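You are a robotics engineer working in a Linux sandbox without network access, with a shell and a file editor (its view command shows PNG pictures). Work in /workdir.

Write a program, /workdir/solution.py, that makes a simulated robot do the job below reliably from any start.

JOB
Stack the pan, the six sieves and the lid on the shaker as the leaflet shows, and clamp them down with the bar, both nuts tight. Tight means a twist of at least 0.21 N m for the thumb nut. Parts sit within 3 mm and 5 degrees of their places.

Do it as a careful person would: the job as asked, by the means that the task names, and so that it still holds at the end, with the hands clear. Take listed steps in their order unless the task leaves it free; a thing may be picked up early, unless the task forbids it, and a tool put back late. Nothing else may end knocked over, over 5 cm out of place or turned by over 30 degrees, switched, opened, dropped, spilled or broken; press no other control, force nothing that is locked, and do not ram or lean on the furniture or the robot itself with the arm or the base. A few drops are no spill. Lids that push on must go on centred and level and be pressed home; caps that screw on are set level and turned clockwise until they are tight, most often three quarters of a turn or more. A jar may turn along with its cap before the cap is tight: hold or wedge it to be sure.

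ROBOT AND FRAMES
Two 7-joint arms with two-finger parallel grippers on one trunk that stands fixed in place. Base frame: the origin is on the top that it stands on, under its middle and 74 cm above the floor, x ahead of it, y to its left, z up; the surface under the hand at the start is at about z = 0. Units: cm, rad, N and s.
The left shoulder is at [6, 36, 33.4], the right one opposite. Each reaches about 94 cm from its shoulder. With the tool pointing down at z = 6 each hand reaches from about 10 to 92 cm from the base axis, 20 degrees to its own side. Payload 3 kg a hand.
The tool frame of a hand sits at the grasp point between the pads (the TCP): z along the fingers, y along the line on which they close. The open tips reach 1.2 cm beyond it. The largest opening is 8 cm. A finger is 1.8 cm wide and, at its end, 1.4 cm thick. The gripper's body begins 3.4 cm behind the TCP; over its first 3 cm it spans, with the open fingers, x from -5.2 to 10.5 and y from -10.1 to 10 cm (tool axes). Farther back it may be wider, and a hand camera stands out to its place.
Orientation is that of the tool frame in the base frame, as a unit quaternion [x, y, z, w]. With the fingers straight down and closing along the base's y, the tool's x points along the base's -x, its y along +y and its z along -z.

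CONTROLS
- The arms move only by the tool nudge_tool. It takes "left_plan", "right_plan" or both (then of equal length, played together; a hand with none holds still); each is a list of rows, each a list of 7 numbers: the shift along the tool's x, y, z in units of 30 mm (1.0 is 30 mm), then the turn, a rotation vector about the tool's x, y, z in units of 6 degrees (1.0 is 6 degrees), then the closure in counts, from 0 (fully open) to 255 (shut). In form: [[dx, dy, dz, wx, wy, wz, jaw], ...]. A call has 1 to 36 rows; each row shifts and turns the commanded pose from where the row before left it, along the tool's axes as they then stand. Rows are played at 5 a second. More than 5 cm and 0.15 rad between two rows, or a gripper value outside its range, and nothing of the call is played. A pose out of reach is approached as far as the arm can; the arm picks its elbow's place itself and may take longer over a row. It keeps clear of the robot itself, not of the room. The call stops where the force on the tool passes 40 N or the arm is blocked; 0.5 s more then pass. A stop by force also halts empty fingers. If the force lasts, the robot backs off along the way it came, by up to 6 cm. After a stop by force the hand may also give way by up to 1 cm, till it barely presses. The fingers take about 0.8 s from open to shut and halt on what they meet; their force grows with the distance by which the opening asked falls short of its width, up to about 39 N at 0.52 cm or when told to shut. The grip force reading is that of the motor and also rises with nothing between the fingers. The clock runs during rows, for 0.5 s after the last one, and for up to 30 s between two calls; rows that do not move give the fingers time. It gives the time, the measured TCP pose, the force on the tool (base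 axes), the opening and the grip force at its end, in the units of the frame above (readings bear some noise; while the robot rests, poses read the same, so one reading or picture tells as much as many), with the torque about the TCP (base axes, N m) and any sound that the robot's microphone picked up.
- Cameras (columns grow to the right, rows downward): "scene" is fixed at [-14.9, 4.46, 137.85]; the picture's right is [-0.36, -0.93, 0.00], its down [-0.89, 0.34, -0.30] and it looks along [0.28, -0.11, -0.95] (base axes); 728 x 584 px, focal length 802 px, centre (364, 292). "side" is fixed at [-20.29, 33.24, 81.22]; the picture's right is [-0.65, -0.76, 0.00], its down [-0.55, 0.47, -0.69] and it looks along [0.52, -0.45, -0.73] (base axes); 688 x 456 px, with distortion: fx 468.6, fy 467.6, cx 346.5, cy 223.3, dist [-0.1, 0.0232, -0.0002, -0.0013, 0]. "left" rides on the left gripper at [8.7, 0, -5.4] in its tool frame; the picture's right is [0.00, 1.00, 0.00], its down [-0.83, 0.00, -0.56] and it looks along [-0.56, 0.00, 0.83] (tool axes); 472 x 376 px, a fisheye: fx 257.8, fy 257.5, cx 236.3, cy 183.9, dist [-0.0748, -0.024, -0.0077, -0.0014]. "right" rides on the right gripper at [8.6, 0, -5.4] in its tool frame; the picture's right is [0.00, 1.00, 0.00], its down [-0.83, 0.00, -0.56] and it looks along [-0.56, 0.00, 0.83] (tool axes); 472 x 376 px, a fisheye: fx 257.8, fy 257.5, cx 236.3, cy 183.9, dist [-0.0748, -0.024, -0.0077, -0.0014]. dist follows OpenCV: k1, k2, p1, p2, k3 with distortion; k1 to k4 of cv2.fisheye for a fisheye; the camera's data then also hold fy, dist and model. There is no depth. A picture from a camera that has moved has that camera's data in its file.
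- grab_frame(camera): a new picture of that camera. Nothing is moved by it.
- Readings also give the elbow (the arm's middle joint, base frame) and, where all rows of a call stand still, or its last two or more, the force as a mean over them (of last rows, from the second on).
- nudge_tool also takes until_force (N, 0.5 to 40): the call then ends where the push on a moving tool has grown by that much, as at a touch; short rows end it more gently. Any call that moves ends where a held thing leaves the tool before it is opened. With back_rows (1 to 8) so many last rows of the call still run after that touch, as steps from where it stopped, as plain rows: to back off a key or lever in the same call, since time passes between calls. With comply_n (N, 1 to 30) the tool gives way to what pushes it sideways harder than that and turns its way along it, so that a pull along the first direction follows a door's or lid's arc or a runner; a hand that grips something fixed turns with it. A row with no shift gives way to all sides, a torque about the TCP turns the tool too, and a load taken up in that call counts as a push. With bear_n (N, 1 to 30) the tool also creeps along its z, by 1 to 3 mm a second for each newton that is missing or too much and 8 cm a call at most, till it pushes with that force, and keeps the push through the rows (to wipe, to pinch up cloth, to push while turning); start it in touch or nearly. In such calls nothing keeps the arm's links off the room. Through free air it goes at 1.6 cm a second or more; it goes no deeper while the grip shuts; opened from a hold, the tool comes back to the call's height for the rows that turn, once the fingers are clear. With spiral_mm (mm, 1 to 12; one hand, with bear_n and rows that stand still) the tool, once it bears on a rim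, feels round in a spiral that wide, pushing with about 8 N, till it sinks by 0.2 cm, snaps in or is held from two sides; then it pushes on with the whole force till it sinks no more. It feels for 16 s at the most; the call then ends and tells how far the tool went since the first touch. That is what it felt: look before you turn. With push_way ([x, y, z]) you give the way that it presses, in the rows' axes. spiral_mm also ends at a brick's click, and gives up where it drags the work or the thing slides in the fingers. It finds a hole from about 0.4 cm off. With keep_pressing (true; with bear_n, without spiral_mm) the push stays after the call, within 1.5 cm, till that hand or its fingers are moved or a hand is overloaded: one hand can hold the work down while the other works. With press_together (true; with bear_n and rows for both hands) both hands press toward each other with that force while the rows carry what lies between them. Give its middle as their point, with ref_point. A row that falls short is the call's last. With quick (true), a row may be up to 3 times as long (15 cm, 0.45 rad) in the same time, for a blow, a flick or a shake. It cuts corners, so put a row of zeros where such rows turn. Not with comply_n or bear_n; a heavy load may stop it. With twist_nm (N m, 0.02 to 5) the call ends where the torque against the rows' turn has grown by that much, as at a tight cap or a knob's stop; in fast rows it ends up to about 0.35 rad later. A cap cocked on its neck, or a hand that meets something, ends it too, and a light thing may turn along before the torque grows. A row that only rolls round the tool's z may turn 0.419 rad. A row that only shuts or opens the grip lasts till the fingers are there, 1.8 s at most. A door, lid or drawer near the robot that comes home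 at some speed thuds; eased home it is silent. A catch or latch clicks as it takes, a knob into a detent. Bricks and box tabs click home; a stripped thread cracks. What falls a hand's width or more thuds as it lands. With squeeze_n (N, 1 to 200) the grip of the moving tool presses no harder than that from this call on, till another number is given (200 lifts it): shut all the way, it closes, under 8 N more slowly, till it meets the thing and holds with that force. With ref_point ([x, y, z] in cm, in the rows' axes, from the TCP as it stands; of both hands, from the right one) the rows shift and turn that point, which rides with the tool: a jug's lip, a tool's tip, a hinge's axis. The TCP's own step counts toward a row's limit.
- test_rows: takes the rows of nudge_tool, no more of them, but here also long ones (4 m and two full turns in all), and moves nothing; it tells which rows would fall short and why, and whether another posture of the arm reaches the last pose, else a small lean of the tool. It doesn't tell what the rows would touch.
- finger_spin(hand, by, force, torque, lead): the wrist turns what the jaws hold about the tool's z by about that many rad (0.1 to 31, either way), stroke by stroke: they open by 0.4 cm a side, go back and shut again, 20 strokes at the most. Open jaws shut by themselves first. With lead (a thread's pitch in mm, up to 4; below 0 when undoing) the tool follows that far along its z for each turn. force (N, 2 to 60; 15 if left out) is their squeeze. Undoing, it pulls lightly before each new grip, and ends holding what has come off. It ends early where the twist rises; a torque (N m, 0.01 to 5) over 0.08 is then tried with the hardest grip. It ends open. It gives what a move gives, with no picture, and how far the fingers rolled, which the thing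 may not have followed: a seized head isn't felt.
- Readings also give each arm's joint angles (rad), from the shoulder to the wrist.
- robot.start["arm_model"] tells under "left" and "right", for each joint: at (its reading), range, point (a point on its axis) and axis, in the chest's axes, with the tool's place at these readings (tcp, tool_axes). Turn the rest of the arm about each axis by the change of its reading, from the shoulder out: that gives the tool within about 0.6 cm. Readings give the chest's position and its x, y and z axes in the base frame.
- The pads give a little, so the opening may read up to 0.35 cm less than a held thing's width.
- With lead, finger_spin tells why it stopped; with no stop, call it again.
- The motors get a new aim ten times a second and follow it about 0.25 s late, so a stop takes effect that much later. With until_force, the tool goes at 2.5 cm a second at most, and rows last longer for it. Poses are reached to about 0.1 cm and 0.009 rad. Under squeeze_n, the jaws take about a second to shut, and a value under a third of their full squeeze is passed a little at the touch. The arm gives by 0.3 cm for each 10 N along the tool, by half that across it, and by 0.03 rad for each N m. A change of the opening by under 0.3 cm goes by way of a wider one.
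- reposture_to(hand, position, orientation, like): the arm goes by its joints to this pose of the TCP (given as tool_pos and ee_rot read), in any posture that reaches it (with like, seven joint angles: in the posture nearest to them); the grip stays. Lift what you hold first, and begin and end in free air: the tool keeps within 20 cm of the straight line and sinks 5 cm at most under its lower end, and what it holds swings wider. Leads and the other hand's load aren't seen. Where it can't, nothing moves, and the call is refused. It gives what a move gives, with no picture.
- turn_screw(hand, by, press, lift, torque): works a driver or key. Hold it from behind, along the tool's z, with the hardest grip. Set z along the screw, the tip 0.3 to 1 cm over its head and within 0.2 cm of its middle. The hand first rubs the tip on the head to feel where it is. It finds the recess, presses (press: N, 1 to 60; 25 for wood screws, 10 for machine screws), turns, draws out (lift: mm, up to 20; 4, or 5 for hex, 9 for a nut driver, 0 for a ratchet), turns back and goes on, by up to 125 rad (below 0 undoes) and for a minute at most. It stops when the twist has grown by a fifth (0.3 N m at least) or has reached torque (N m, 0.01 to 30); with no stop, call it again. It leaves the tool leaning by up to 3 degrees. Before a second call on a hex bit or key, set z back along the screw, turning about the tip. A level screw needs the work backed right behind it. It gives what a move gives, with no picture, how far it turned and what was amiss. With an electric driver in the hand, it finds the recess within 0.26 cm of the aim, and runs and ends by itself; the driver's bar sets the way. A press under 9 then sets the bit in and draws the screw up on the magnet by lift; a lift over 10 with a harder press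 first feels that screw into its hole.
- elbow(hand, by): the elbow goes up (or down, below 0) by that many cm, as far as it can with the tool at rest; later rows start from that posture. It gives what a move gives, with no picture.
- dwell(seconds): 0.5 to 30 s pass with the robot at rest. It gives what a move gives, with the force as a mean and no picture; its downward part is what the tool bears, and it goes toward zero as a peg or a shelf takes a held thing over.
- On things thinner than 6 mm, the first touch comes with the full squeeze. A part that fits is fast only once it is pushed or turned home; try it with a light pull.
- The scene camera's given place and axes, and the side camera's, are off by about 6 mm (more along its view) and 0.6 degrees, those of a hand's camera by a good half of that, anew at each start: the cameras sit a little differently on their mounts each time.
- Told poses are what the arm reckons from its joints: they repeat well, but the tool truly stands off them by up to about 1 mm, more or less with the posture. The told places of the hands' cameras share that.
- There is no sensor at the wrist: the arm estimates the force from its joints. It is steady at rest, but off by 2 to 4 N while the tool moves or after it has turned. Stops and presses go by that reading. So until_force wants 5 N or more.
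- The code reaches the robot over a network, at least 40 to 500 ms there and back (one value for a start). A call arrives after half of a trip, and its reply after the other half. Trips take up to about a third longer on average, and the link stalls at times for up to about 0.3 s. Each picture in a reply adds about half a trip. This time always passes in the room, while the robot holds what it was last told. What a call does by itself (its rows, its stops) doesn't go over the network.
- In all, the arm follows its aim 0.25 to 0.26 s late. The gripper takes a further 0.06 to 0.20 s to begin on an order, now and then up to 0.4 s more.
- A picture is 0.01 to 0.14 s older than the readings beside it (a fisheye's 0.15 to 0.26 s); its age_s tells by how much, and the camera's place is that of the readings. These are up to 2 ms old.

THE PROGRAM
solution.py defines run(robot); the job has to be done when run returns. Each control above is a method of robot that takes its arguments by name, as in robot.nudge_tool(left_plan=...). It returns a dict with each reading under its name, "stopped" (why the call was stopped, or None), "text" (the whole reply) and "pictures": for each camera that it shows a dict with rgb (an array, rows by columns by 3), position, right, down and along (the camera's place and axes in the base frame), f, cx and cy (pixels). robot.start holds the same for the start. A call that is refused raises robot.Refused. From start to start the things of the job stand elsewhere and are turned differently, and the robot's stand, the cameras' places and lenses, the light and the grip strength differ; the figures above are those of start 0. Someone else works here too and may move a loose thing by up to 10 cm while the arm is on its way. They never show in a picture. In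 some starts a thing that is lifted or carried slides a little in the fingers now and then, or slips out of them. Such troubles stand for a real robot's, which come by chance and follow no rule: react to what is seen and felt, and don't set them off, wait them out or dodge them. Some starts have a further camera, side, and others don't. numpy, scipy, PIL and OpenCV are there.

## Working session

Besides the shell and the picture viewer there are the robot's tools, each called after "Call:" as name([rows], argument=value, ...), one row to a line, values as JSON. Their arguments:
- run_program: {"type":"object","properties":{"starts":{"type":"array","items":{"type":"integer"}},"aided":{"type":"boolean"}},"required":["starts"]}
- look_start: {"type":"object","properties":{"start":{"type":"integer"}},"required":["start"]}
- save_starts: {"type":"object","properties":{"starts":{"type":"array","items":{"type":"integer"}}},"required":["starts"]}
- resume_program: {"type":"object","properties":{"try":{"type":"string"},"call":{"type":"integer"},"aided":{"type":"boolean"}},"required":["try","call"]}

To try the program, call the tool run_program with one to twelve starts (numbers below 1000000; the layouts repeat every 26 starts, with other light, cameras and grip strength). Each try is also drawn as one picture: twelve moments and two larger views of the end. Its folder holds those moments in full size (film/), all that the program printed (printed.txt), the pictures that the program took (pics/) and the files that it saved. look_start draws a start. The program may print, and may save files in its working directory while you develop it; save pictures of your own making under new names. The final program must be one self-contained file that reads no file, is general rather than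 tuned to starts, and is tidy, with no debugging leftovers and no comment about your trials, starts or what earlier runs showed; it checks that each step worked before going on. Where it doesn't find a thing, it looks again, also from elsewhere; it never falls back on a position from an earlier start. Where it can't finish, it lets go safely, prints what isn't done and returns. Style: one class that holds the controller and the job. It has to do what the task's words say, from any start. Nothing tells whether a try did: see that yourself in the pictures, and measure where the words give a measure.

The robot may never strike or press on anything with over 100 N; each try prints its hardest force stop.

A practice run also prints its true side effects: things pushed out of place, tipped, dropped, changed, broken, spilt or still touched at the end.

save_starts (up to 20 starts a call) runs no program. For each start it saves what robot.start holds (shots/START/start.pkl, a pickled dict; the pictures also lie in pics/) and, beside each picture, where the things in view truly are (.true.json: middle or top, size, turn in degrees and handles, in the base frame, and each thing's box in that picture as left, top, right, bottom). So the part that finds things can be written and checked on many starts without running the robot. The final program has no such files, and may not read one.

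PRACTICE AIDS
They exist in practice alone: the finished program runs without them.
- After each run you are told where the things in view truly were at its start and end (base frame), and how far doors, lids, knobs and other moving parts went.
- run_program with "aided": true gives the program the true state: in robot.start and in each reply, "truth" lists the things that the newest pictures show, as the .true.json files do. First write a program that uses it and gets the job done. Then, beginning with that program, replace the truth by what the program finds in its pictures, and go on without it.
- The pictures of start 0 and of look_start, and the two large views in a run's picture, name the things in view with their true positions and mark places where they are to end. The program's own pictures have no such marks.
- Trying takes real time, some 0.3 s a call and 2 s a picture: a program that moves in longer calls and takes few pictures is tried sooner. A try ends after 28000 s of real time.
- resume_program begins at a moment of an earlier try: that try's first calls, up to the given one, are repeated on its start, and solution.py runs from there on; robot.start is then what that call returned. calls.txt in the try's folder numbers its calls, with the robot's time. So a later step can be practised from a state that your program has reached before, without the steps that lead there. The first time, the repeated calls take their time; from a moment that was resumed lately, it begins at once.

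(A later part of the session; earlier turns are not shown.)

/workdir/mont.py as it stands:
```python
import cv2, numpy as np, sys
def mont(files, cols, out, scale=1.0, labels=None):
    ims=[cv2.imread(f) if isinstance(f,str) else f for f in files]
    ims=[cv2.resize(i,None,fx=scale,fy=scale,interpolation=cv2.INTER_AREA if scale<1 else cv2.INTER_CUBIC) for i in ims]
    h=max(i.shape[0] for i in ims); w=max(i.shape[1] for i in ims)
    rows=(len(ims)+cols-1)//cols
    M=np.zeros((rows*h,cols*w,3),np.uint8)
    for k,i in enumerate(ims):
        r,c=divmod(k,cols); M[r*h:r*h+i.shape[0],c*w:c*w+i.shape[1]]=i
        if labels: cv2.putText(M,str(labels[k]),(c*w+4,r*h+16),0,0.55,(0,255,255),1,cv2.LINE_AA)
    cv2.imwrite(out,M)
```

```bash
cd /workdir; cat dev/w.py dev/d20.py dev/c4.py dev/lay.py dev/mc.py dev/logs.py; cat runs/047_start119/printed.txt | cut -c1-200 | tail -40
```

```text
# ======== DEV WRAPPER
import pickle, time, traceback, sys
np.set_printoptions(precision=2, suppress=True, linewidth=170)
MOVES=[]; LOG=[]; MOV=open('moves.txt','w'); KEY=[]
def say(*a): print(*a,file=MOV,flush=True)
def key(*a): say('!!',*a); print(*a)
class Spy:
    def __init__(s,r): s.r=r; s.start=r.start; s.Refused=r.Refused; s.clock=0; s.n=0; s.truth=None
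    def __getattr__(s,n):
        def f(**k):
            s.n+=1
            try: o=getattr(s.r,n)(**k)
            except s.Refused as e:
                say(s.n,'REFUSED',n,e,{a:np.round(b,2) if isinstance(b,list) else b for a,b in k.items() if 'plan' not in a}); s.bad=s.__dict__.get('bad',0)+1
                if s.bad>200: raise SystemExit
                raise
            if n!='grab_frame':
                h=k.get('hand') or ('left' if 'left_plan' in k else 'right')
                t=[l for l in o['text'].split('\n') if not l.startswith(('left_','right_','chest','clock','hardest press','stops so far')) and 'joints allow' not in l and not l.startswith('stopped in')]
                x=f" dq{abs(np.array(o[h+'_joint angles'])-k['like']).max():.2f}" if 'like' in k else ''
                MOVES.append((s.n,n,h,k,o[h+'_joint angles'],o[OTHER[h]+'_joint angles'],o['stopped']))
                say(s.n,n[:5],h[0],o[h+'_tool_pos'],'w',o[h+'_width'],'F',o[h+'_force'],f"t{o['clock']:.0f} dt{o['clock']-s.clock:.1f}"+x,(o['stopped'] or '')[:90],t or ''); s.clock=o['clock']
                if 'out of reach' in o['text']: key('LIMIT',s.n)
                if o['stopped'] and 'until_force' not in k and 'twist_nm' not in k and n!='finger_spin': key('DROP' if 'left the tool' in o['stopped'] else 'STOP '+o['stopped'][:90],s.n,n[:5],o[h+'_tool_pos'])
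                if any(w in o['text'] for w in('thud','crack','click')): key('SOUND',s.n,t)
            else: s.last=o
            return o
        return f
def brief(t): return f"{t.get('name') or '?'}{t['at'][:2].round(1)}"
def plain(d): return d and {k:v for k,v in d.items() if k!='thing'}
class Dev(SieveStacker):
    def picture(s,c):
        v=super().picture(c); r=s.robot.last; tag=sys._getframe(1).f_code.co_name
        if tag=='look': tag=sys._getframe(2).f_code.co_name
        LOG.append(dict(cam=c,tag=tag,call=s.robot.n,pic=r['pictures'][c],state={k:x for k,x in s.state.items() if k not in('pictures','truth')},truth=r.get('truth'),aim=dict(s.aim),held={h:plain(x) for h,x in s.held.items()},shaker=s.shaker,shaker_for=dict(s.shaker_for),mount=s.mounts[c].copy(),things=[dict(t) for t in s.things],placed=list(s.placed),opening=dict(s.opening)))
        say(s.robot.n,'PIC',len(LOG)-1,c,tag); return v
    def tru(s,name,at):
        T=[t for t in LOG[-1]['truth'] or [] if name in t['name'] and 'rest' not in t['name']]
        if not T: return ''
        t=min(T,key=lambda t:np.linalg.norm(t['centre']-at)); return f"TRUE-fit {(t['centre']-at).round(2)} tilt {t.get('tilt')}"
    def note(s,v):
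        a=list(s.things); super().note(v)
        say('   note +',[brief(t) for t in s.things if not any(t is u for u in a)],'-',[brief(t) for t in a if not s.knows(t)])
    def locate_shaker(s):
        o=super().locate_shaker(); say('SHAKER',o,s.shaker_for,s.mounts,[brief(t) for t in s.things]); return o
    def find(s,n):
        t=super().find(n); say('FIND',n,t and brief(t),t and t.get('votes'),t and t.get('misses')); return t
    def reach(s,w):
        t0=time.process_time(); w=super().reach(w); who=sys._getframe(1).f_code.co_name
        say('REACH',who,w and (w['hand'],w['point'],'lean',w.get('load') and round(np.degrees(w['load']['lean'])),w.get('direct'),w['back'],round(w['cost'],1)),f'cpu {time.process_time()-t0:.1f}')
        if not w and who!='calibrate_hand': key('NOREACH',who,s.robot.n)
        return w
    def examine(s,h,t):
        o=super().examine(h,t); say('EXAMINE',o,brief(t),t['at'],s.tru(t['name'] or 'sieve',t['at']+t['axes'][:,2]*SHAPES[t['shape']]['height']/2)); return o
    def take(s,t,w):
        n=t['name']; o=super().take(t,w); say('TAKE',n,o)
        if not o: print('NOTAKE',n,s.robot.n,end='; '); say('!! NOTAKE',n)
        return o
    def drag(s,h,t,w):
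        a=t['at'].copy(); super().drag(h,t,w); key('DRAG',t['name'],s.robot.n,a,w['pull'],t['at'],'lean',w['load']['lean'])
    def check_load(s,h,v):
        a=dict(s.held[h]); super().check_load(h,v); b=s.held[h]; tp,ta=s.pose(h)
        say('LOAD match',round(b['match'],2),'slid',b['at']-a['at'],np.degrees(turn_between(a['axes'],b['axes'])),s.tru(b['thing']['name'],tp+ta@(b['at']+b['axes'][:,2]*SHAPES[b['shape']]['height']/2)))
        if abs(b['at']-a['at']).max()>0.25: key('SLID',b['thing']['name'],s.robot.n,b['at']-a['at'],np.degrees(turn_between(a['axes'],b['axes'])).round(0))
    def aim_at_seat(s,h,n,off,v):
        at=super().aim_at_seat(h,n,off,v); say('AIM',n,at,at-s.seat_place(h,n,off)); return at
    def feel_for_seat(s,h,p,c):
        n=s.robot.n; o=super().feel_for_seat(h,p,c); say('TOUCH',o,s.pose(h)[0]-p)
        if s.robot.n>n+2: key('FELT',s.robot.n,(s.robot.n-n)//3+1,o,s.pose(h)[0]-p)
        return o
    def inspect_seat(s,h,n,at,*a):
        p,ok=super().inspect_seat(h,n,at,*a)
        m=p and (p['at']-at,'tilt',round(np.degrees(np.arccos(min(p['axes'][2,2],1))),1),'match',round(p['match'],2))
        say('INSPECT',n,round(ok,2),m,s.tru(n,at+UP*SHAPES[shape_of(n)]['height']/2))
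        if ok>1 and n!='nut': key('UNSEATED',n,s.robot.n,m)
        return p,ok
    def set_aside(s,h,*a):
        if s.held[h]: key('ASIDE',s.held[h]['thing']['name'],s.robot.n)
        return super().set_aside(h,*a)
    def wring(s,*a):
        o=super().wring(*a); s.tw=getattr(s,'tw',[])+[round(float(o),2)]; say('WRING',o); return o
    def screw_down(s,*a):
        s.tw=[]; s.sp=[]; o=super().screw_down(*a); key('NUT',o,s.sp,s.tw); return o
    def spin(s,*a,**k):
        o=super().spin(*a,**k); s.sp.append(round(o[0])); return o
def run(robot):
    J=Dev(Spy(robot)); t0=time.process_time()
    if PREP: PREP(J)
    try: J.run()
    except Exception: key(traceback.format_exc()[-1200:])
    finally:
        key('clock',round(J.state['clock']),'calls',J.robot.n,'pics',len(LOG),'cpu',round(time.process_time()-t0))
        pickle.dump(LOG,open('log.pkl','wb')); pickle.dump(MOVES,open('moves.pkl','wb'))
PREP=None
_ff=fit_fallen
def fit_fallen(views,shape,centre):
    fit=_ff(views,shape,centre); mid=middle_of(fit)
    T=[t for l in LOG[-4:] for t in l['truth'] or []]; t=T and min(T[::-1],key=lambda t:np.linalg.norm(t['centre']-mid))
    key('FALLEN','ok' if stands(fit) else 'WRONG',fit['shape'],mid.round(1),'tilt',round(np.degrees(np.arccos(min(fit['axes'][2,2],1)))),round(fit['match'],2),'pic',len(LOG),*(('TRUE',t['name'],(t['centre']-mid).round(1),t['tilt']) if t else ()))
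    return fit
from c4 import *
def why(J,h,path,S,tb):
    for q in path:
        c,r,l=arm_balls(h,q,tb); fing=np.arange(len(l))>=len(l)-len(tb)+len(HAND_BALLS)
        room=np.minimum(distance(c,S),np.where(fing,np.inf,c[:,2]))-r-np.where(fing,FINGER_GAP,np.take(LINK_GAP,l)); room[l==0]=99; k=room.argmin()
        o,orr,ol=arm_balls(OTHER[h],PARKED,hand_balls(8)); D=np.linalg.norm(c[:,None]-o,axis=2)-r[:,None]-orr-OTHER_GAP; i,j=np.unravel_index(D.argmin(),D.shape)
        F=np.linalg.norm(c[:,None]-FOOT_BALLS[:,:3],axis=2)-r[:,None]-FOOT_BALLS[:,3]; F[l<3]=99; a,b=np.unravel_index(F.argmin(),F.shape)
        print(tool_pose(h,q)[0],q,'obst',room[k].round(1),l[k],c[k],'other',D.min().round(1),l[i],ol[j],'foot',F.min().round(1),l[a],a-len(l)+len(tb),c[a])
if __name__=='__main__':
    J,l=state('046_start85',22)[:2]
    t=[t for t in J.things if t['name']=='purple'][0]; w=next(J.pick_ways(t,'purple',0)); h=w['hand']
    print(w['top'],J.joints(h)); S=J.obstacles(t)
    why(J,h,follow(h,w['top'][None],-w['back'],steps=4)[:,0],S,hand_balls(7.7)); print()
    why(J,h,follow(h,J.joints(h)[None],-w['back'],steps=4)[:,0],S,hand_balls(7.7))
    for run,n in (('046_start85',46),('046_start82',110)):
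        M=[m for m in pickle.load(open(f'/workdir/runs/{run}/moves.pkl','rb')) if m[0]==n][0]
        why(J,M[2],[np.array(M[4])],S,hand_balls(7.7))
from ev import *
def state(run,k):
    L=load(run); l=L[k]; J,v=rebuild(run,l,L); J.things=[dict(t) for t in l['things']]; J.shaker=l['shaker']; J.shaker_for=l['shaker_for']; J.held={h:None for h in HANDS}
    v0=rebuild(run,L[0],L)[1]; c,ring=find_ring(as_view(L[0]['pic'])); foot,_=find_leaflet(as_view(L[0]['pic']),np.r_[ring,0]); J.set_fixtures(foot+np.r_[J.shaker[:2]-ring,0]); J.foot=foot+np.r_[J.shaker[:2]-ring,0]
    return J,L
if __name__=='__main__':
  for run,k,name,off in (('030_start17',55,'nut',-6.2),('030_start18',63,'bar',0)):
    J,L=state(run,k); print(J.shaker,J.foot,[(t['name'],t['at'],round(np.degrees(np.arctan2(t['axes'][1,0],t['axes'][0,0]))),round(t['blur'],2)) for t in J.things])
    t=[t for t in J.things if t['name']==name][0]
    shape=t['shape']; leans,shifts,rolls=GRIPS[shape if shape in GRIPS else 'disc'][1]
    res=[]
    for lean,shift,spin,roll in product(np.radians(leans),shifts,np.radians((0,180) if shape=='bar' else range(0,360,10)),np.radians(rolls)):
        g=dict(load=held_as(shape,lean,shift),spin=spin,roll=roll); p,a=grip_pose(t,g); tb=hand_balls(SHAPES[shape]['opening']); b=p+tb[:,:3]@a.T
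        S=J.obstacles(t); d=np.array([distance(b,[s])-tb[:,3] for s in S]); i,j=np.unravel_index(d.argmin(),d.shape)
        res.append((d.min().round(2),round(np.degrees(lean)),shift,round(np.degrees(spin)),round(np.degrees(roll)),'solid',S[i][:6].round(1),'ball',tb[j]))
    for r in sorted(res,key=lambda r:-r[0])[:10]: print(*r)
from mc import *
def trial(i):
    T=truth(i); lf=[t for t in T if t['name']=='leaflet']
    sh=np.array(SHK[i],float)
    J=stacker(sh,np.r_[np.array(lf[0]['centre'][:2])-[10.3,0],0] if lf else np.r_[sh+[20.6,0],0])
    T=[t for t in json.load(open(glob.glob(f'/workdir/shots/{i}/pics/*scene*.true.json')[0]))['things']]+T
    seen=[]
    for t in true_list(T):
        if t['shape']=='tin': t['axes']=np.eye(3)
        if not any(u['name']==t['name'] and (t['name']!='nut' or np.linalg.norm(u['at']-t['at'])<2) for u in seen): seen.append(dict(t,votes={},blur=.1,sightings=5,misses=0,reads=0))
    J.things=seen; out=[]
    for name,off in STEPS:
        t=[t for t in J.things if t['name']==name]
        if not t: out.append(name+':?'); J.placed.append(name); continue
        t=t[0]; w=next(J.pick_ways(t,name,off),None)
        out.append(name+':'+('NONE' if w is None else 'drag' if 'pull' in w else ('' if w['direct'] else 'i')+f"{w['cost']:.0f}"))
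        J.forget(t); J.placed.append(name)
    return i,out
if __name__=='__main__':
    from multiprocessing import Pool
    with Pool(2) as p:
        for i,o in p.map(trial,range(26),1): print(i,*o)
from ev import *
def pts_(t):
    if t['shape'] in('bar','rest'):
        h=(7.7,1.6) if t['shape']=='bar' else (4.6,2.5)
        P=np.array([(x*h[0],y*h[1],0) for x in np.linspace(-1,1,15) for y in(-1,0,1)]); return t['at']*[1,1,0]+P@t['axes'].T
    return t['at']*[1,1,0]+SHAPES[t['shape']]['radius']*rot_z(np.linspace(0,6.28,30))[:,:,0]
def stacker(sh,leaf):
    st={}
    for h in HANDS:
        p,a=tool_pose(h,PARKED); st.update({h+'_joint angles':PARKED,h+'_tool_pos':p,h+'_ee_rot':Rotation.from_matrix(a).as_quat(),h+'_width':8})
    r=FR(); r.start=st; J=SieveStacker(r); J.shaker=np.r_[sh,0.]; J.set_fixtures(np.array(leaf)); return J
def layout(seed,tight=True):
    g=np.random.default_rng(seed); sh=np.array(SHK[g.integers(26)],float)
    leaf=np.r_[sh+[g.uniform(18.6,21.6),g.uniform(-8,8)],g.uniform(-.04,.07)]
    J=stacker(sh,leaf)
    box=[solid(np.r_[sh,0],(*BOX_HALF,BOX_TOP)),solid(np.r_[sh,0],(1,10,1))]; lf=[solid(np.r_[leaf[:2],0]+rot_z(leaf[2])[:,0]*10,(10,21,5),0,rot_z(leaf[2]))]
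    T=[dict(shape='rest',name='rest',at=np.r_[sh+[12,23.5],0],axes=rot_z(np.pi/2))]
    for n in ['bar','nut','nut','pan',*SIEVES,'lid']:
        for _ in range(10000):
            lo,hi=([-18,-15],[24,40]) if n=='bar' else ([-24,-40],[25,8]) if n=='nut' else ([-25,-40],[24,42])
            t=dict(shape=shape_of(n),name=n,at=np.r_[sh+g.uniform(lo,hi),0],axes=rot_z(g.uniform(0,6.28)*(n=='bar')),votes={},blur=.1,sightings=5,misses=0,reads=0)
            P=pts_(t)
            if t['at'][0]<10 or not -47<t['at'][1]<75 or min(np.hypot(*(t['at'][:2]-[6,y])) for y in(36,-36))<19 or np.hypot(*t['at'][:2])<13: continue
            if distance(P,box).min()>.5 and distance(P,lf).min()>2.3 and min(np.linalg.norm(P[:,None]-pts_(u),axis=2).min() for u in T)>2.4: break
        T.append(t)
    J.things=T; return J
def trial(seed):
    J=layout(seed); out=[]
    for name,off in STEPS:
        t=[t for t in J.things if t['name']==name][0]
        w=next(J.pick_ways(t,name,off),None)
        if w is None: out.append((seed,name,(t['at'][:2]-J.shaker[:2]).round(1).tolist(),round(np.degrees(np.arctan2(t['axes'][1,0],t['axes'][0,0]))),J.shaker[:2].tolist()))
        J.forget(t); J.placed.append(name)
    return out
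if __name__=='__main__':
    from multiprocessing import Pool
    a,b=map(int,sys.argv[1:3]); t0=time.time()
    with Pool(2) as p: R=p.map(trial,range(a,b),1)
    for r in R:
        for x in r: print(x)
    print(sum(map(bool,R)),'of',len(R),time.time()-t0)
from lib import *
def load(run): return pickle.load(open(f'/workdir/runs/{run}/log.pkl','rb'))
def crop(l,at,half=80,K=3,gamma=.7,draw=None,v=None):
    v=v or as_view(l['pic']); im=cv2.resize(l['pic']['rgb'][:,:,::-1],None,fx=K,fy=K,interpolation=cv2.INTER_CUBIC)
    im=(255*(im/255.)**gamma).astype(np.uint8)
    for P,col in draw or []:
        for u in (project(v,P)+.5)*K-.5: cv2.circle(im,(int(round(u[0])),int(round(u[1]))),0,col,-1)
    u=(project(v,np.array(at,float))*K).astype(int); H=half*K; im=cv2.copyMakeBorder(im,H+400,H+400,H+400,H+400,0)
    return im[u[1]+400:u[1]+400+2*H,u[0]+400:u[0]+400+2*H]
def tr(l,name,near=None):
    T=[t for t in l['truth'] if name in t['name'] and not (name=='bar' and 'rest' in t['name'])]
    if not T: return None
    near=l['state'][l['cam']+'_tool_pos'] if near is None and l['cam'] in HANDS else near
    return min(T,key=lambda t:np.linalg.norm(np.array(t['centre'])-near)) if near is not None else T[0]
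CAL=pickle.load(open('/workdir/dev/calib.pkl','rb'))
def view(run,l):
    v=as_view(l['pic']); return remounted(v,CAL[int(run.split('start')[1])][l['cam']][1]) if l['cam'] in HANDS else v
def thing_of(t):
    n=t['name']; c=np.array(t['centre'],float)
    shape={'catch pan':'pan','sieve lid':'lid','thumb nut':'nut','clamp bar':'bar','bar rest':'rest'}.get(n,'sieve' if n.endswith(' sieve') else None)
    if not shape: return None
    z=c[2]-SHAPES[shape]['height']/2
    return dict(shape=shape,name=n.split()[0] if shape=='sieve' else shape,at=np.r_[c[:2],z if z>.2 else 0],axes=rot_z(np.radians(t['yaw'])) if shape in('bar','rest') else np.eye(3),tilt=t.get('tilt'))
def pts(v,t): return t['at']+seen_outline(v,t)[0]@t['axes'].T
NOREACH fetch 47
NOREACH fetch 49
NOREACH fetch 51
NOREACH fetch 53
NOREACH fetch 55
Stopped: the purple was not found within reach. Not done: purple, blue, green, yellow, orange, red, lid, bar, nut, nut.
clock 259 calls 94 pics 32 cpu 91
```

```bash
cd /workdir; ls runs/047_start119 runs/047_start119/film; sed -n '30,200p' runs/047_start119/moves.txt | cut -c1-260
```

```text
runs/047_start119:
calls.txt
film
film.png
log.pkl
moves.pkl
moves.txt
pics
printed.txt
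solution.py

runs/047_start119/film:
00_0s.png
01_14s.png
02_31s.png
03_52s.png
04_86s.png
05_104s.png
06_116s.png
07_150s.png
08_166s.png
09_199s.png
10_226s.png
11_259s.png
23 repos r [30.88, 36.38, 31.99] w 8.01 F [2.1, 0.7, -2.7] t54 dt2.4 dq0.04  
REACH calibrate_hand ('right', array([30.93, 36.35, 32.  ]), 'lean', None, None, array([0., 0., 0.]), np.float64(4.5)) cpu 0.1
24 PIC 7 right calibrate_hand
REACH calibrate_hand None cpu 0.0
REACH calibrate_hand None cpu 0.0
REACH calibrate_hand None cpu 0.0
   note + ['lid[14.9 15.8]', '?[37.5 15.6]', '?[20.4 59.8]', '?[55.4 16.5]', '?[37.1 80.6]', '?[14.9 48.6]', '?[11.5 73.4]', '?[26.1 33.7]', 'tin[64.8  1.2]', 'nut[44.5 44.1]', 'nut[42.2 32.6]', 'bar[34.7 65.9]', 'rest[43.  69.8]'] - []
   note + [] - []
   note + [] - []
   note + [] - []
   note + [] - []
   note + [] - []
   note + [] - []
   note + [] - []
SHAKER None {'left': array([30.95, 46.56,  0.  ]), 'right': array([30.95, 46.41, -0.  ])} {'left': array([-0.29, -0.04,  0.37, -0.  , -0.  , -0.  ]), 'right': array([ 0.03,  0.22,  0.15,  0.  , -0.  , -0.  ]), 'scene': array([-0.71,  0.99, -0.1 ,  0.  ,  0.  ,
FIND pan pan[37.5 15.6] {None: np.float64(0.0), 'pan': np.float64(0.5559451168608499)} 0
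25 repos r [47.2, -5.82, 64.36] w 8.01 F [1.5, 0.1, -0.7] t79 dt25.3 dq0.12  
26 repos r [19.65, -36.0, 73.37] w 8.01 F [0.1, 0.4, 0.3] t82 dt2.5 dq0.00  
27 repos l [37.48, 15.56, 30.28] w 7.0 F [-0.4, 2.9, 0.3] t84 dt2.4 dq0.02  
REACH fetch ('left', array([37.47, 15.61,  2.3 ]), 'lean', -45, True, array([ 0.,  0., 28.]), np.float64(7.1)) cpu 0.5
28 nudge l [37.45, 15.58, 30.3] w 7.7 F [-0.6, 2.9, 0.9] t86 dt1.3  
29 PIC 8 left take
   note + [] - []
30 nudge l [37.7, 15.86, 9.2] w 7.7 F [-0.4, 2.1, 0.7] t91 dt5.6  
31 PIC 9 left examine
   note + [] - []
EXAMINE True pan[37.7 15.9] [37.74 15.95  0.  ] 
32 nudge l [37.74, 15.96, 5.76] w 7.7 F [-2.2, 2.3, 0.9] t95 dt4.3  
33 nudge l [37.69, 15.96, 2.21] w 7.7 F [0.7, 0.9, 1.6] t98 dt2.5  
34 nudge l [37.69, 15.96, 2.21] w 5.88 F [0.6, 1.3, 1.7] t100 dt2.1  
35 nudge l [37.71, 15.97, 9.25] w 5.88 F [0.0, -0.1, -1.3] t102 dt1.7  
36 nudge l [37.37, 15.59, 30.31] w 5.88 F [-0.8, -0.1, -1.1] t104 dt2.3  
TAKE pan True
37 repos l [30.91, 46.6, 30.98] w 5.88 F [1.4, 0.0, 0.0] t106 dt2.0 dq0.04  
REACH seat ('left', array([30.9 , 46.56,  7.71]), 'lean', None, None, array([ 0.  ,  0.  , 23.29]), np.float64(4.2)) cpu 0.1
38 nudge l [30.96, 46.61, 14.7] w 5.88 F [-0.8, 0.7, 0.1] t108 dt2.0  
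39 PIC 10 left seat
LOAD match 0.4 slid [0. 0. 0.] [0. 0. 0.] 
AIM pan [30.95 46.56  5.5 ] [0. 0. 0.]
40 nudge l [30.92, 46.57, 9.05] w 5.88 F [1.4, 1.5, -0.1] t110 dt2.1  
41 nudge l [30.9, 46.56, 9.06] w 5.88 F [1.9, 1.6, -0.4] t111 dt1.1  
42 nudge l [30.88, 46.56, 7.7] w 5.88 F [-0.1, -0.4, 0.2] t114 dt3.2 stopped in row 11 (left hand): the force on the tool changed by as much as was asked; the  
TOUCH True [-0.02  0.   -0.01]
43 nudge l [30.9, 46.51, 7.7] w 7.04 F [0.4, -2.8, -0.5] t116 dt1.5  
44 nudge l [30.96, 46.56, 14.74] w 7.04 F [2.6, -3.2, -1.7] t118 dt2.0  
45 nudge l [30.93, 46.54, 14.76] w 7.07 F [0.2, -1.2, 0.1] t119 dt1.1  
46 PIC 11 left inspect_seat
INSPECT pan 0.33 (array([-0.05,  0.05,  0.08]), 'tilt', np.float64(0.6), 'match', 0.7) 
47 nudge l [30.87, 46.48, 30.99] w 7.07 F [-1.3, -0.7, -0.6] t122 dt2.7  
FIND purple purple[15.  48.6] {None: np.float64(0.0), 'purple': np.float64(0.7270023787870117)} 0
REACH fetch None cpu 2.4
!! NOREACH fetch 47
48 repos l [24.75, 65.53, 25.95] w 7.07 F [3.3, -1.7, -4.4] t129 dt7.5 dq0.05  
REACH look_at ('left', array([24.76, 65.52, 26.  ]), 'lean', None, None, array([0., 0., 0.]), np.float64(4.5)) cpu 0.2
49 PIC 12 left look_at
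   note + [] - []
FIND purple purple[15.  48.6] {None: np.float64(0.0), 'purple': np.float64(0.8112886078629251)} 2
REACH fetch None cpu 2.5
!! NOREACH fetch 49
50 repos l [24.76, 65.53, 25.96] w 7.07 F [2.9, -1.8, -4.4] t136 dt7.3 dq0.05  
REACH look_at ('left', array([24.76, 65.52, 26.  ]), 'lean', None, None, array([0., 0., 0.]), np.float64(4.3)) cpu 0.3
51 PIC 13 left look_at
   note + [] - []
FIND purple purple[15.  48.6] {None: np.float64(0.0), 'purple': np.float64(0.8688723135583756)} 4
REACH fetch None cpu 2.4
!! NOREACH fetch 51
52 repos l [24.76, 65.53, 25.95] w 7.07 F [3.2, -1.6, -4.3] t143 dt6.6 dq0.05  
REACH look_at ('left', array([24.76, 65.52, 26.  ]), 'lean', None, None, array([0., 0., 0.]), np.float64(4.3)) cpu 0.2
53 PIC 14 left look_at
   note + [] - []
FIND purple purple[15.  48.6] {None: np.float64(0.0), 'purple': np.float64(0.9155426615246083)} 6
REACH fetch None cpu 2.5
!! NOREACH fetch 53
54 repos l [24.76, 65.53, 25.95] w 7.07 F [3.0, -1.4, -4.0] t150 dt7.1 dq0.05  
REACH look_at ('left', array([24.76, 65.52, 26.  ]), 'lean', None, None, array([0., 0., 0.]), np.float64(4.3)) cpu 0.2
55 PIC 15 left look_at
   note + [] - []
FIND purple purple[15.  48.6] {None: np.float64(0.0), 'purple': np.float64(0.9417859535265947)} 8
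REACH fetch None cpu 1.8
!! NOREACH fetch 55
56 repos l [24.76, 65.53, 25.96] w 7.07 F [2.9, -1.4, -4.2] t156 dt6.0 dq0.05  
REACH look_at ('left', array([24.76, 65.52, 26.  ]), 'lean', None, None, array([0., 0., 0.]), np.float64(4.3)) cpu 0.2
57 PIC 16 left look_at
   note + [] - []
58 repos l [34.51, 54.46, 52.43] w 7.07 F [2.4, -1.0, -4.2] t162 dt6.1 dq0.03  
59 repos l [19.68, 36.0, 73.36] w 7.07 F [0.3, -1.6, -1.6] t165 dt3.1 dq0.00  
60 PIC 17 scene searches
   note + [] - []
61 PIC 18 left searches
   note + [] - []
62 PIC 19 right searches
   note + [] - []
63 repos r [42.57, -8.12, 58.74] w 8.01 F [2.2, -0.5, -0.5] t177 dt11.3 dq0.03  
64 repos r [23.77, 25.28, 29.91] w 8.01 F [2.9, 0.7, -1.5] t179 dt2.0 dq0.04  
REACH look_at ('right', array([23.79, 25.28, 30.  ]), 'lean', None, None, array([0., 0., 0.]), np.float64(4.7)) cpu 0.2
65 PIC 20 right look_at
   note + [] - []
66 repos r [42.54, -8.17, 58.69] w 8.01 F [1.8, 0.6, -3.2] t184 dt5.2 dq0.01  
67 repos r [19.78, -35.99, 73.36] w 8.01 F [1.2, 1.8, -0.1] t187 dt2.7 dq0.01  
68 repos l [38.8, 37.35, 54.49] w 7.07 F [2.7, -2.3, -2.0] t190 dt3.0 dq0.00  
69 repos l [41.8, 37.81, 29.98] w 7.07 F [4.3, -1.0, -3.6] t192 dt2.8 dq0.03  
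REACH look_at ('left', array([41.79, 37.82, 30.  ]), 'lean', None, None, array([0., 0., 0.]), np.float64(4.2)) cpu 0.2
70 PIC 21 left look_at
   note + [] - []
71 repos l [42.01, 37.85, 29.97] w 7.07 F [-0.5, -2.0, -1.4] t199 dt7.0 dq0.00  
REACH look_at ('left', array([42.07, 37.82, 30.  ]), 'lean', None, None, array([0., 0., 0.]), np.float64(3.7)) cpu 0.1
72 PIC 22 left look_at
   note + [] - []
73 repos l [31.16, 62.09, 30.05] w 7.07 F [2.1, -3.8, -2.2] t204 dt5.0 dq0.00  
74 repos l [6.61, 72.42, 30.05] w 7.07 F [1.3, -2.5, -1.5] t207 dt2.4 dq0.01  
REACH look_at ('left', array([ 6.66, 72.41, 30.  ]), 'lean', None, None, array([0., 0., 0.]), np.float64(4.2)) cpu 0.2
75 PIC 23 left look_at
   note + [] - []
76 repos l [24.58, 72.48, 29.98] w 7.07 F [1.0, -1.7, -2.8] t212 dt5.5 dq0.03  
REACH look_at ('left', array([24.66, 72.41, 30.  ]), 'lean', None, None, array([0., 0., 0.]), np.float64(3.9)) cpu 0.1
77 PIC 24 left look_at
   note + [] - []
78 repos l [42.02, 67.8, 29.98] w 7.07 F [0.4, -2.0, -3.2] t217 dt5.1 dq0.01  
REACH look_at ('left', array([42.07, 67.82, 30.  ]), 'lean', None, None, array([0., 0., 0.]), np.float64(3.8)) cpu 0.1
79 PIC 25 left look_at
   note + [] - []
80 repos l [47.09, 30.31, 30.74] w 7.07 F [3.2, -0.1, -4.1] t222 dt5.0 dq0.01  
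81 repos l [25.47, 6.52, 29.97] w 7.07 F [3.9, -1.3, -4.3] t226 dt3.2 dq0.01  
REACH look_at ('left', array([25.47,  6.55, 30.  ]), 'lean', None, None, array([0., 0., 0.]), np.float64(4.0)) cpu 0.2
82 PIC 26 left look_at
   note + [] - []
83 repos l [37.2, 17.41, 29.98] w 7.07 F [3.0, -2.9, -3.6] t230 dt4.4 dq0.00  
REACH look_at ('left', array([37.2 , 17.41, 30.  ]), 'lean', None, None, array([0., 0., 0.]), np.float64(3.7)) cpu 0.1
84 PIC 27 left look_at
   note + [] - []
85 repos l [42.14, 12.78, 30.0] w 7.07 F [0.5, -2.5, -2.7] t236 dt5.8 dq0.01  
REACH look_at ('left', array([42.07, 12.82, 30.  ]), 'lean', None, None, array([0., 0., 0.]), np.float64(3.7)) cpu 0.1
86 PIC 28 left look_at
   note + [] - []
87 repos l [45.96, 50.21, 30.06] w 7.07 F [-2.1, -2.9, 0.6] t241 dt5.1 dq0.01  
88 repos l [19.15, 75.76, 30.02] w 7.07 F [-2.5, -3.1, 1.6] t243 dt2.5 dq0.02  
REACH look_at ('left', array([19.2 , 75.69, 30.  ]), 'lean', None, None, array([0., 0., 0.]), np.float64(3.9)) cpu 0.2
89 PIC 29 left look_at
   note + [] - []
90 repos l [30.84, 74.05, 29.99] w 7.07 F [-1.4, -2.2, 1.3] t248 dt4.8 dq0.01  
REACH look_at ('left', array([30.93, 74.01, 30.  ]), 'lean', None, None, array([0., 0., 0.]), np.float64(3.7)) cpu 0.1
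91 PIC 30 left look_at
   note + [] - []
92 repos l [46.63, 75.66, 30.0] w 7.07 F [-2.3, -2.2, -0.1] t253 dt4.8 dq0.05  
REACH look_at ('left', array([46.66, 75.69, 30.  ]), 'lean', None, None, array([0., 0., 0.]), np.float64(3.7)) cpu 0.1
93 PIC 31 left look_at
   note + [] - []
94 repos l [19.76, 36.02, 73.33] w 7.07 F [1.0, -2.5, -0.4] t259 dt6.1 dq0.00  
!! clock 259 calls 94 pics 32 cpu 91
```

View /workdir/runs/047_start119/film.png

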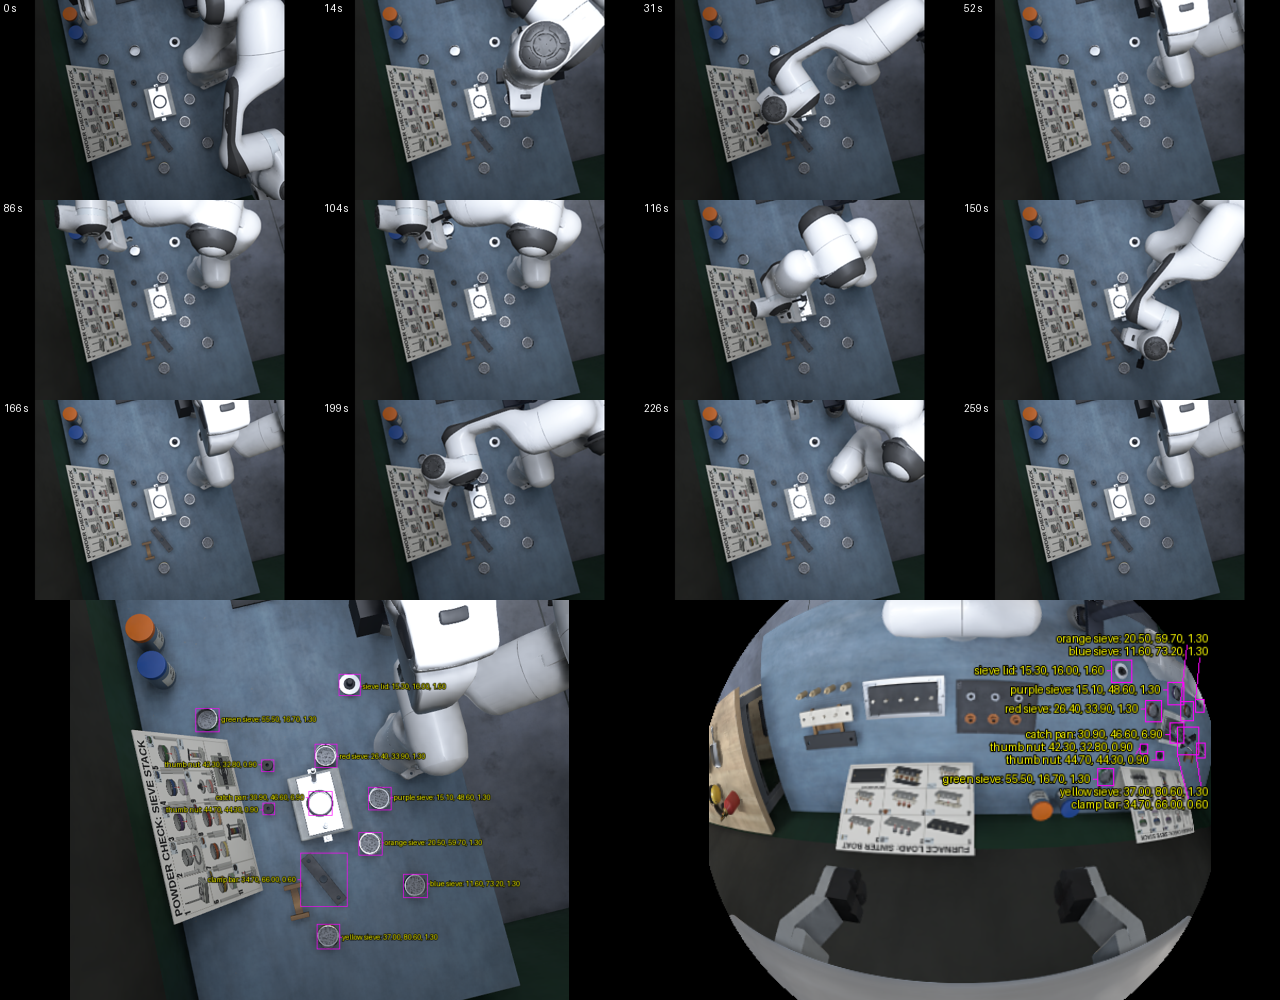

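```bash
cd /workdir; ls runs | grep -E 'start(15|41|67)$'; for r in $(ls runs | grep -E 'start(15|41|67)$'); do echo == $r; grep -A12 'FIND purple' runs/$r/moves.txt | cut -c1-220 | head -24; done; cat dev/ev.py dev/lib.py
```

```text
018_start15
024_start15
037_start67
== 018_start15
== 024_start15
FIND purple purple[15.1 48.5] {None: np.float64(0.0), 'purple': np.float64(0.6416644190948606), 'red': np.float64(0.011114648334554725)} None
47 repos l [41.17, 72.72, 27.56] w 7.07 F [-3.4, -1.4, 4.8] t95 dt3.5 dq0.01  
48 repos l [17.08, 65.22, 10.71] w 7.07 F [-2.3, 1.0, 0.5] t98 dt2.4 dq0.05  
49 repos l [20.95, 55.39, 11.08] w 7.07 F [-3.4, -0.2, 4.4] t99 dt1.1 dq0.01  
REACH fetch ('left', array([15.1 , 48.52,  2.1 ]), 'lean', 15, False, array([5.79, 6.89, 9.  ]), np.float64(10.0)) cpu 1.4
50 PIC 12 left take
   note + [] - []
51 nudge l [18.16, 52.2, 6.98] w 7.66 F [-0.6, 0.4, 4.2] t101 dt2.8  
52 PIC 13 left examine
   note + [] - []
EXAMINE True purple[14.9 48.4] [14.94 48.36  0.  ] TRUE-fit [0.16 0.24 0.05] tilt 0
53 nudge l [16.55, 50.19, 4.59] w 7.66 F [-1.4, -1.1, 4.2] t105 dt3.9  
54 nudge l [14.88, 48.36, 2.1] w 7.66 F [-0.8, 1.2, 0.2] t107 dt1.9  
--
FIND purple purple[33.   6.4] {None: np.float64(0.0), 'purple': np.float64(0.9754544616738727), 'red': np.float64(0.0007613394851499865)} 0
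70 repos l [32.92, 6.46, 30.03] w 7.7 F [2.1, 0.4, -3.9] t138 dt4.6 dq0.03  
REACH fetch ('left', array([32.97,  6.43,  2.1 ]), 'lean', -45, True, array([ 0.,  0., 28.]), np.float64(6.8)) cpu 0.2
71 PIC 15 left take
   note + [] - []
72 nudge l [33.01, 6.41, 9.09] w 7.7 F [3.2, 1.5, -2.5] t141 dt3.3  
73 PIC 16 left examine
   note + [] - []
EXAMINE True purple[33.2  6.5] [33.19  6.47  0.  ] TRUE-fit [-0.09  0.03  0.05] tilt 0
74 nudge l [33.22, 6.49, 5.63] w 7.7 F [1.8, 0.4, -2.9] t144 dt2.5  
== 037_start67
FIND purple purple[15.1 48.6] {None: np.float64(0.0), 'purple': np.float64(0.44984232883473974)} 0
47 repos l [42.23, 72.92, 29.22] w 7.11 F [1.0, -1.4, 0.5] t102 dt3.3 dq0.04  
48 repos l [18.47, 66.0, 11.11] w 7.11 F [2.5, 4.4, 0.0] t105 dt2.7 dq0.08  
49 repos l [20.9, 55.42, 11.08] w 7.11 F [1.5, 4.2, -1.0] t106 dt1.3 dq0.04  
REACH fetch ('left', array([15.07, 48.56,  2.1 ]), 'lean', 15, False, array([5.79, 6.89, 9.  ]), np.float64(9.9)) cpu 1.0
50 PIC 12 left take
   note + [] - []
51 nudge l [18.21, 52.22, 7.03] w 7.71 F [1.8, 3.5, -0.9] t109 dt3.0  
52 PIC 13 left examine
   note + [] - []
EXAMINE True purple[15.  48.4] [14.97 48.38  0.  ] 
53 nudge l [16.58, 50.23, 4.58] w 7.71 F [1.1, 4.9, -0.2] t112 dt3.2  
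54 nudge l [14.92, 48.37, 2.16] w 7.71 F [-0.1, -0.2, -1.2] t114 dt2.1  
--
FIND purple purple[33.   6.5] {None: np.float64(0.0), 'purple': np.float64(0.897041803843643)} 0
68 repos l [32.99, 6.47, 30.02] w 7.68 F [-0.9, -5.8, -0.6] t147 dt4.8 dq0.05  
REACH fetch ('left', array([32.95,  6.46,  2.1 ]), 'lean', -45, True, array([ 0.,  0., 28.]), np.float64(6.8)) cpu 0.2
69 PIC 15 left take
   note + [] - []
70 nudge l [33.04, 6.41, 9.08] w 7.68 F [0.1, -4.7, 0.4] t151 dt4.0  
71 PIC 16 left examine
   note + [] - []
EXAMINE True purple[33.3  6.5] [33.25  6.53  0.  ] 
72 nudge l [33.29, 6.52, 5.62] w 7.68 F [-1.7, -5.7, 0.3] t154 dt2.8  
from logs import *
class FR: pass
def true_list(T):
    out=[]
    for t in T:
        u=thing_of(t)
        if u: out.append(u)
        elif 'tin' in t['name']: out.append(dict(shape='tin',name='tin',at=np.r_[t['centre'][:2],0]))
    return out
def rebuild(run,l,L):
    """a stacker in the state of log entry l, and its view"""
    i=int(run.split('start')[1])%26
    r=FR(); r.start=l['state']; r.grab_frame=lambda camera: dict(pictures={camera:l['pic']})
    J=SieveStacker(r); J.shaker=np.r_[SHK[i],0.]; J.held=dict(l['held']); J.placed=list(l.get('placed',[]))
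    J.opening=l.get('opening') or {h:J.width(h) for h in HANDS}
    lf=[t for t in truth(i) if t['name']=='leaflet']
    J.set_fixtures(np.r_[np.array(lf[0]['centre'][:2])-[10.3,0],0] if lf else J.shaker+[20.6,0,0])
    c=l['cam']
    if 'mount' in l: J.mounts[c]=[m for m in L if m['cam']==c][-1]['mount']
    elif c in HANDS: J.mounts[c]=CAL[i][c][1]
    return J,J.picture(c)
import sys,pickle,time,json,glob
sys.path[:0]=['/workdir']
exec(''.join(open(f).read() for f in sorted(glob.glob('/workdir/src/[a-y]_*.py'))))
from mont import mont
np.set_printoptions(precision=2,suppress=True,linewidth=170)
def start(i): return pickle.load(open(f'/workdir/shots/{i}/start.pkl','rb'))
def truth(i):
    T=[]
    for j in (i,i+26):
      for f in sorted(glob.glob(f'/workdir/shots/{j}/pics/*.true.json')):
        for t in json.load(open(f))['things']:
            if not any(u['name']==t['name'] and u['centre']==t['centre'] for u in T): T.append(t)
    return T
SHK={0:(31,-8.5),1:(31,1.5),2:(31,-8.5),3:(31,-3.5),4:(31,-3.5),5:(31,-3.5),6:(31,-3.5),7:(31,6.5),8:(31,6.5),9:(31,-3.5),10:(31,6.5),11:(31,-3.5),12:(26,6.5),13:(31,16.5),14:(31,6.5),15:(31,46.5),16:(31,6.5),17:(31,-3.5),18:(31,16.5),19:(31,6.5),20:(31,6.5),21:(31,26.5),22:(26,31.5),23:(31,-3.5),24:(31,-8.5),25:(26,1.5)}grep: runs/018_start15/moves.txt: No such file or directory
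```

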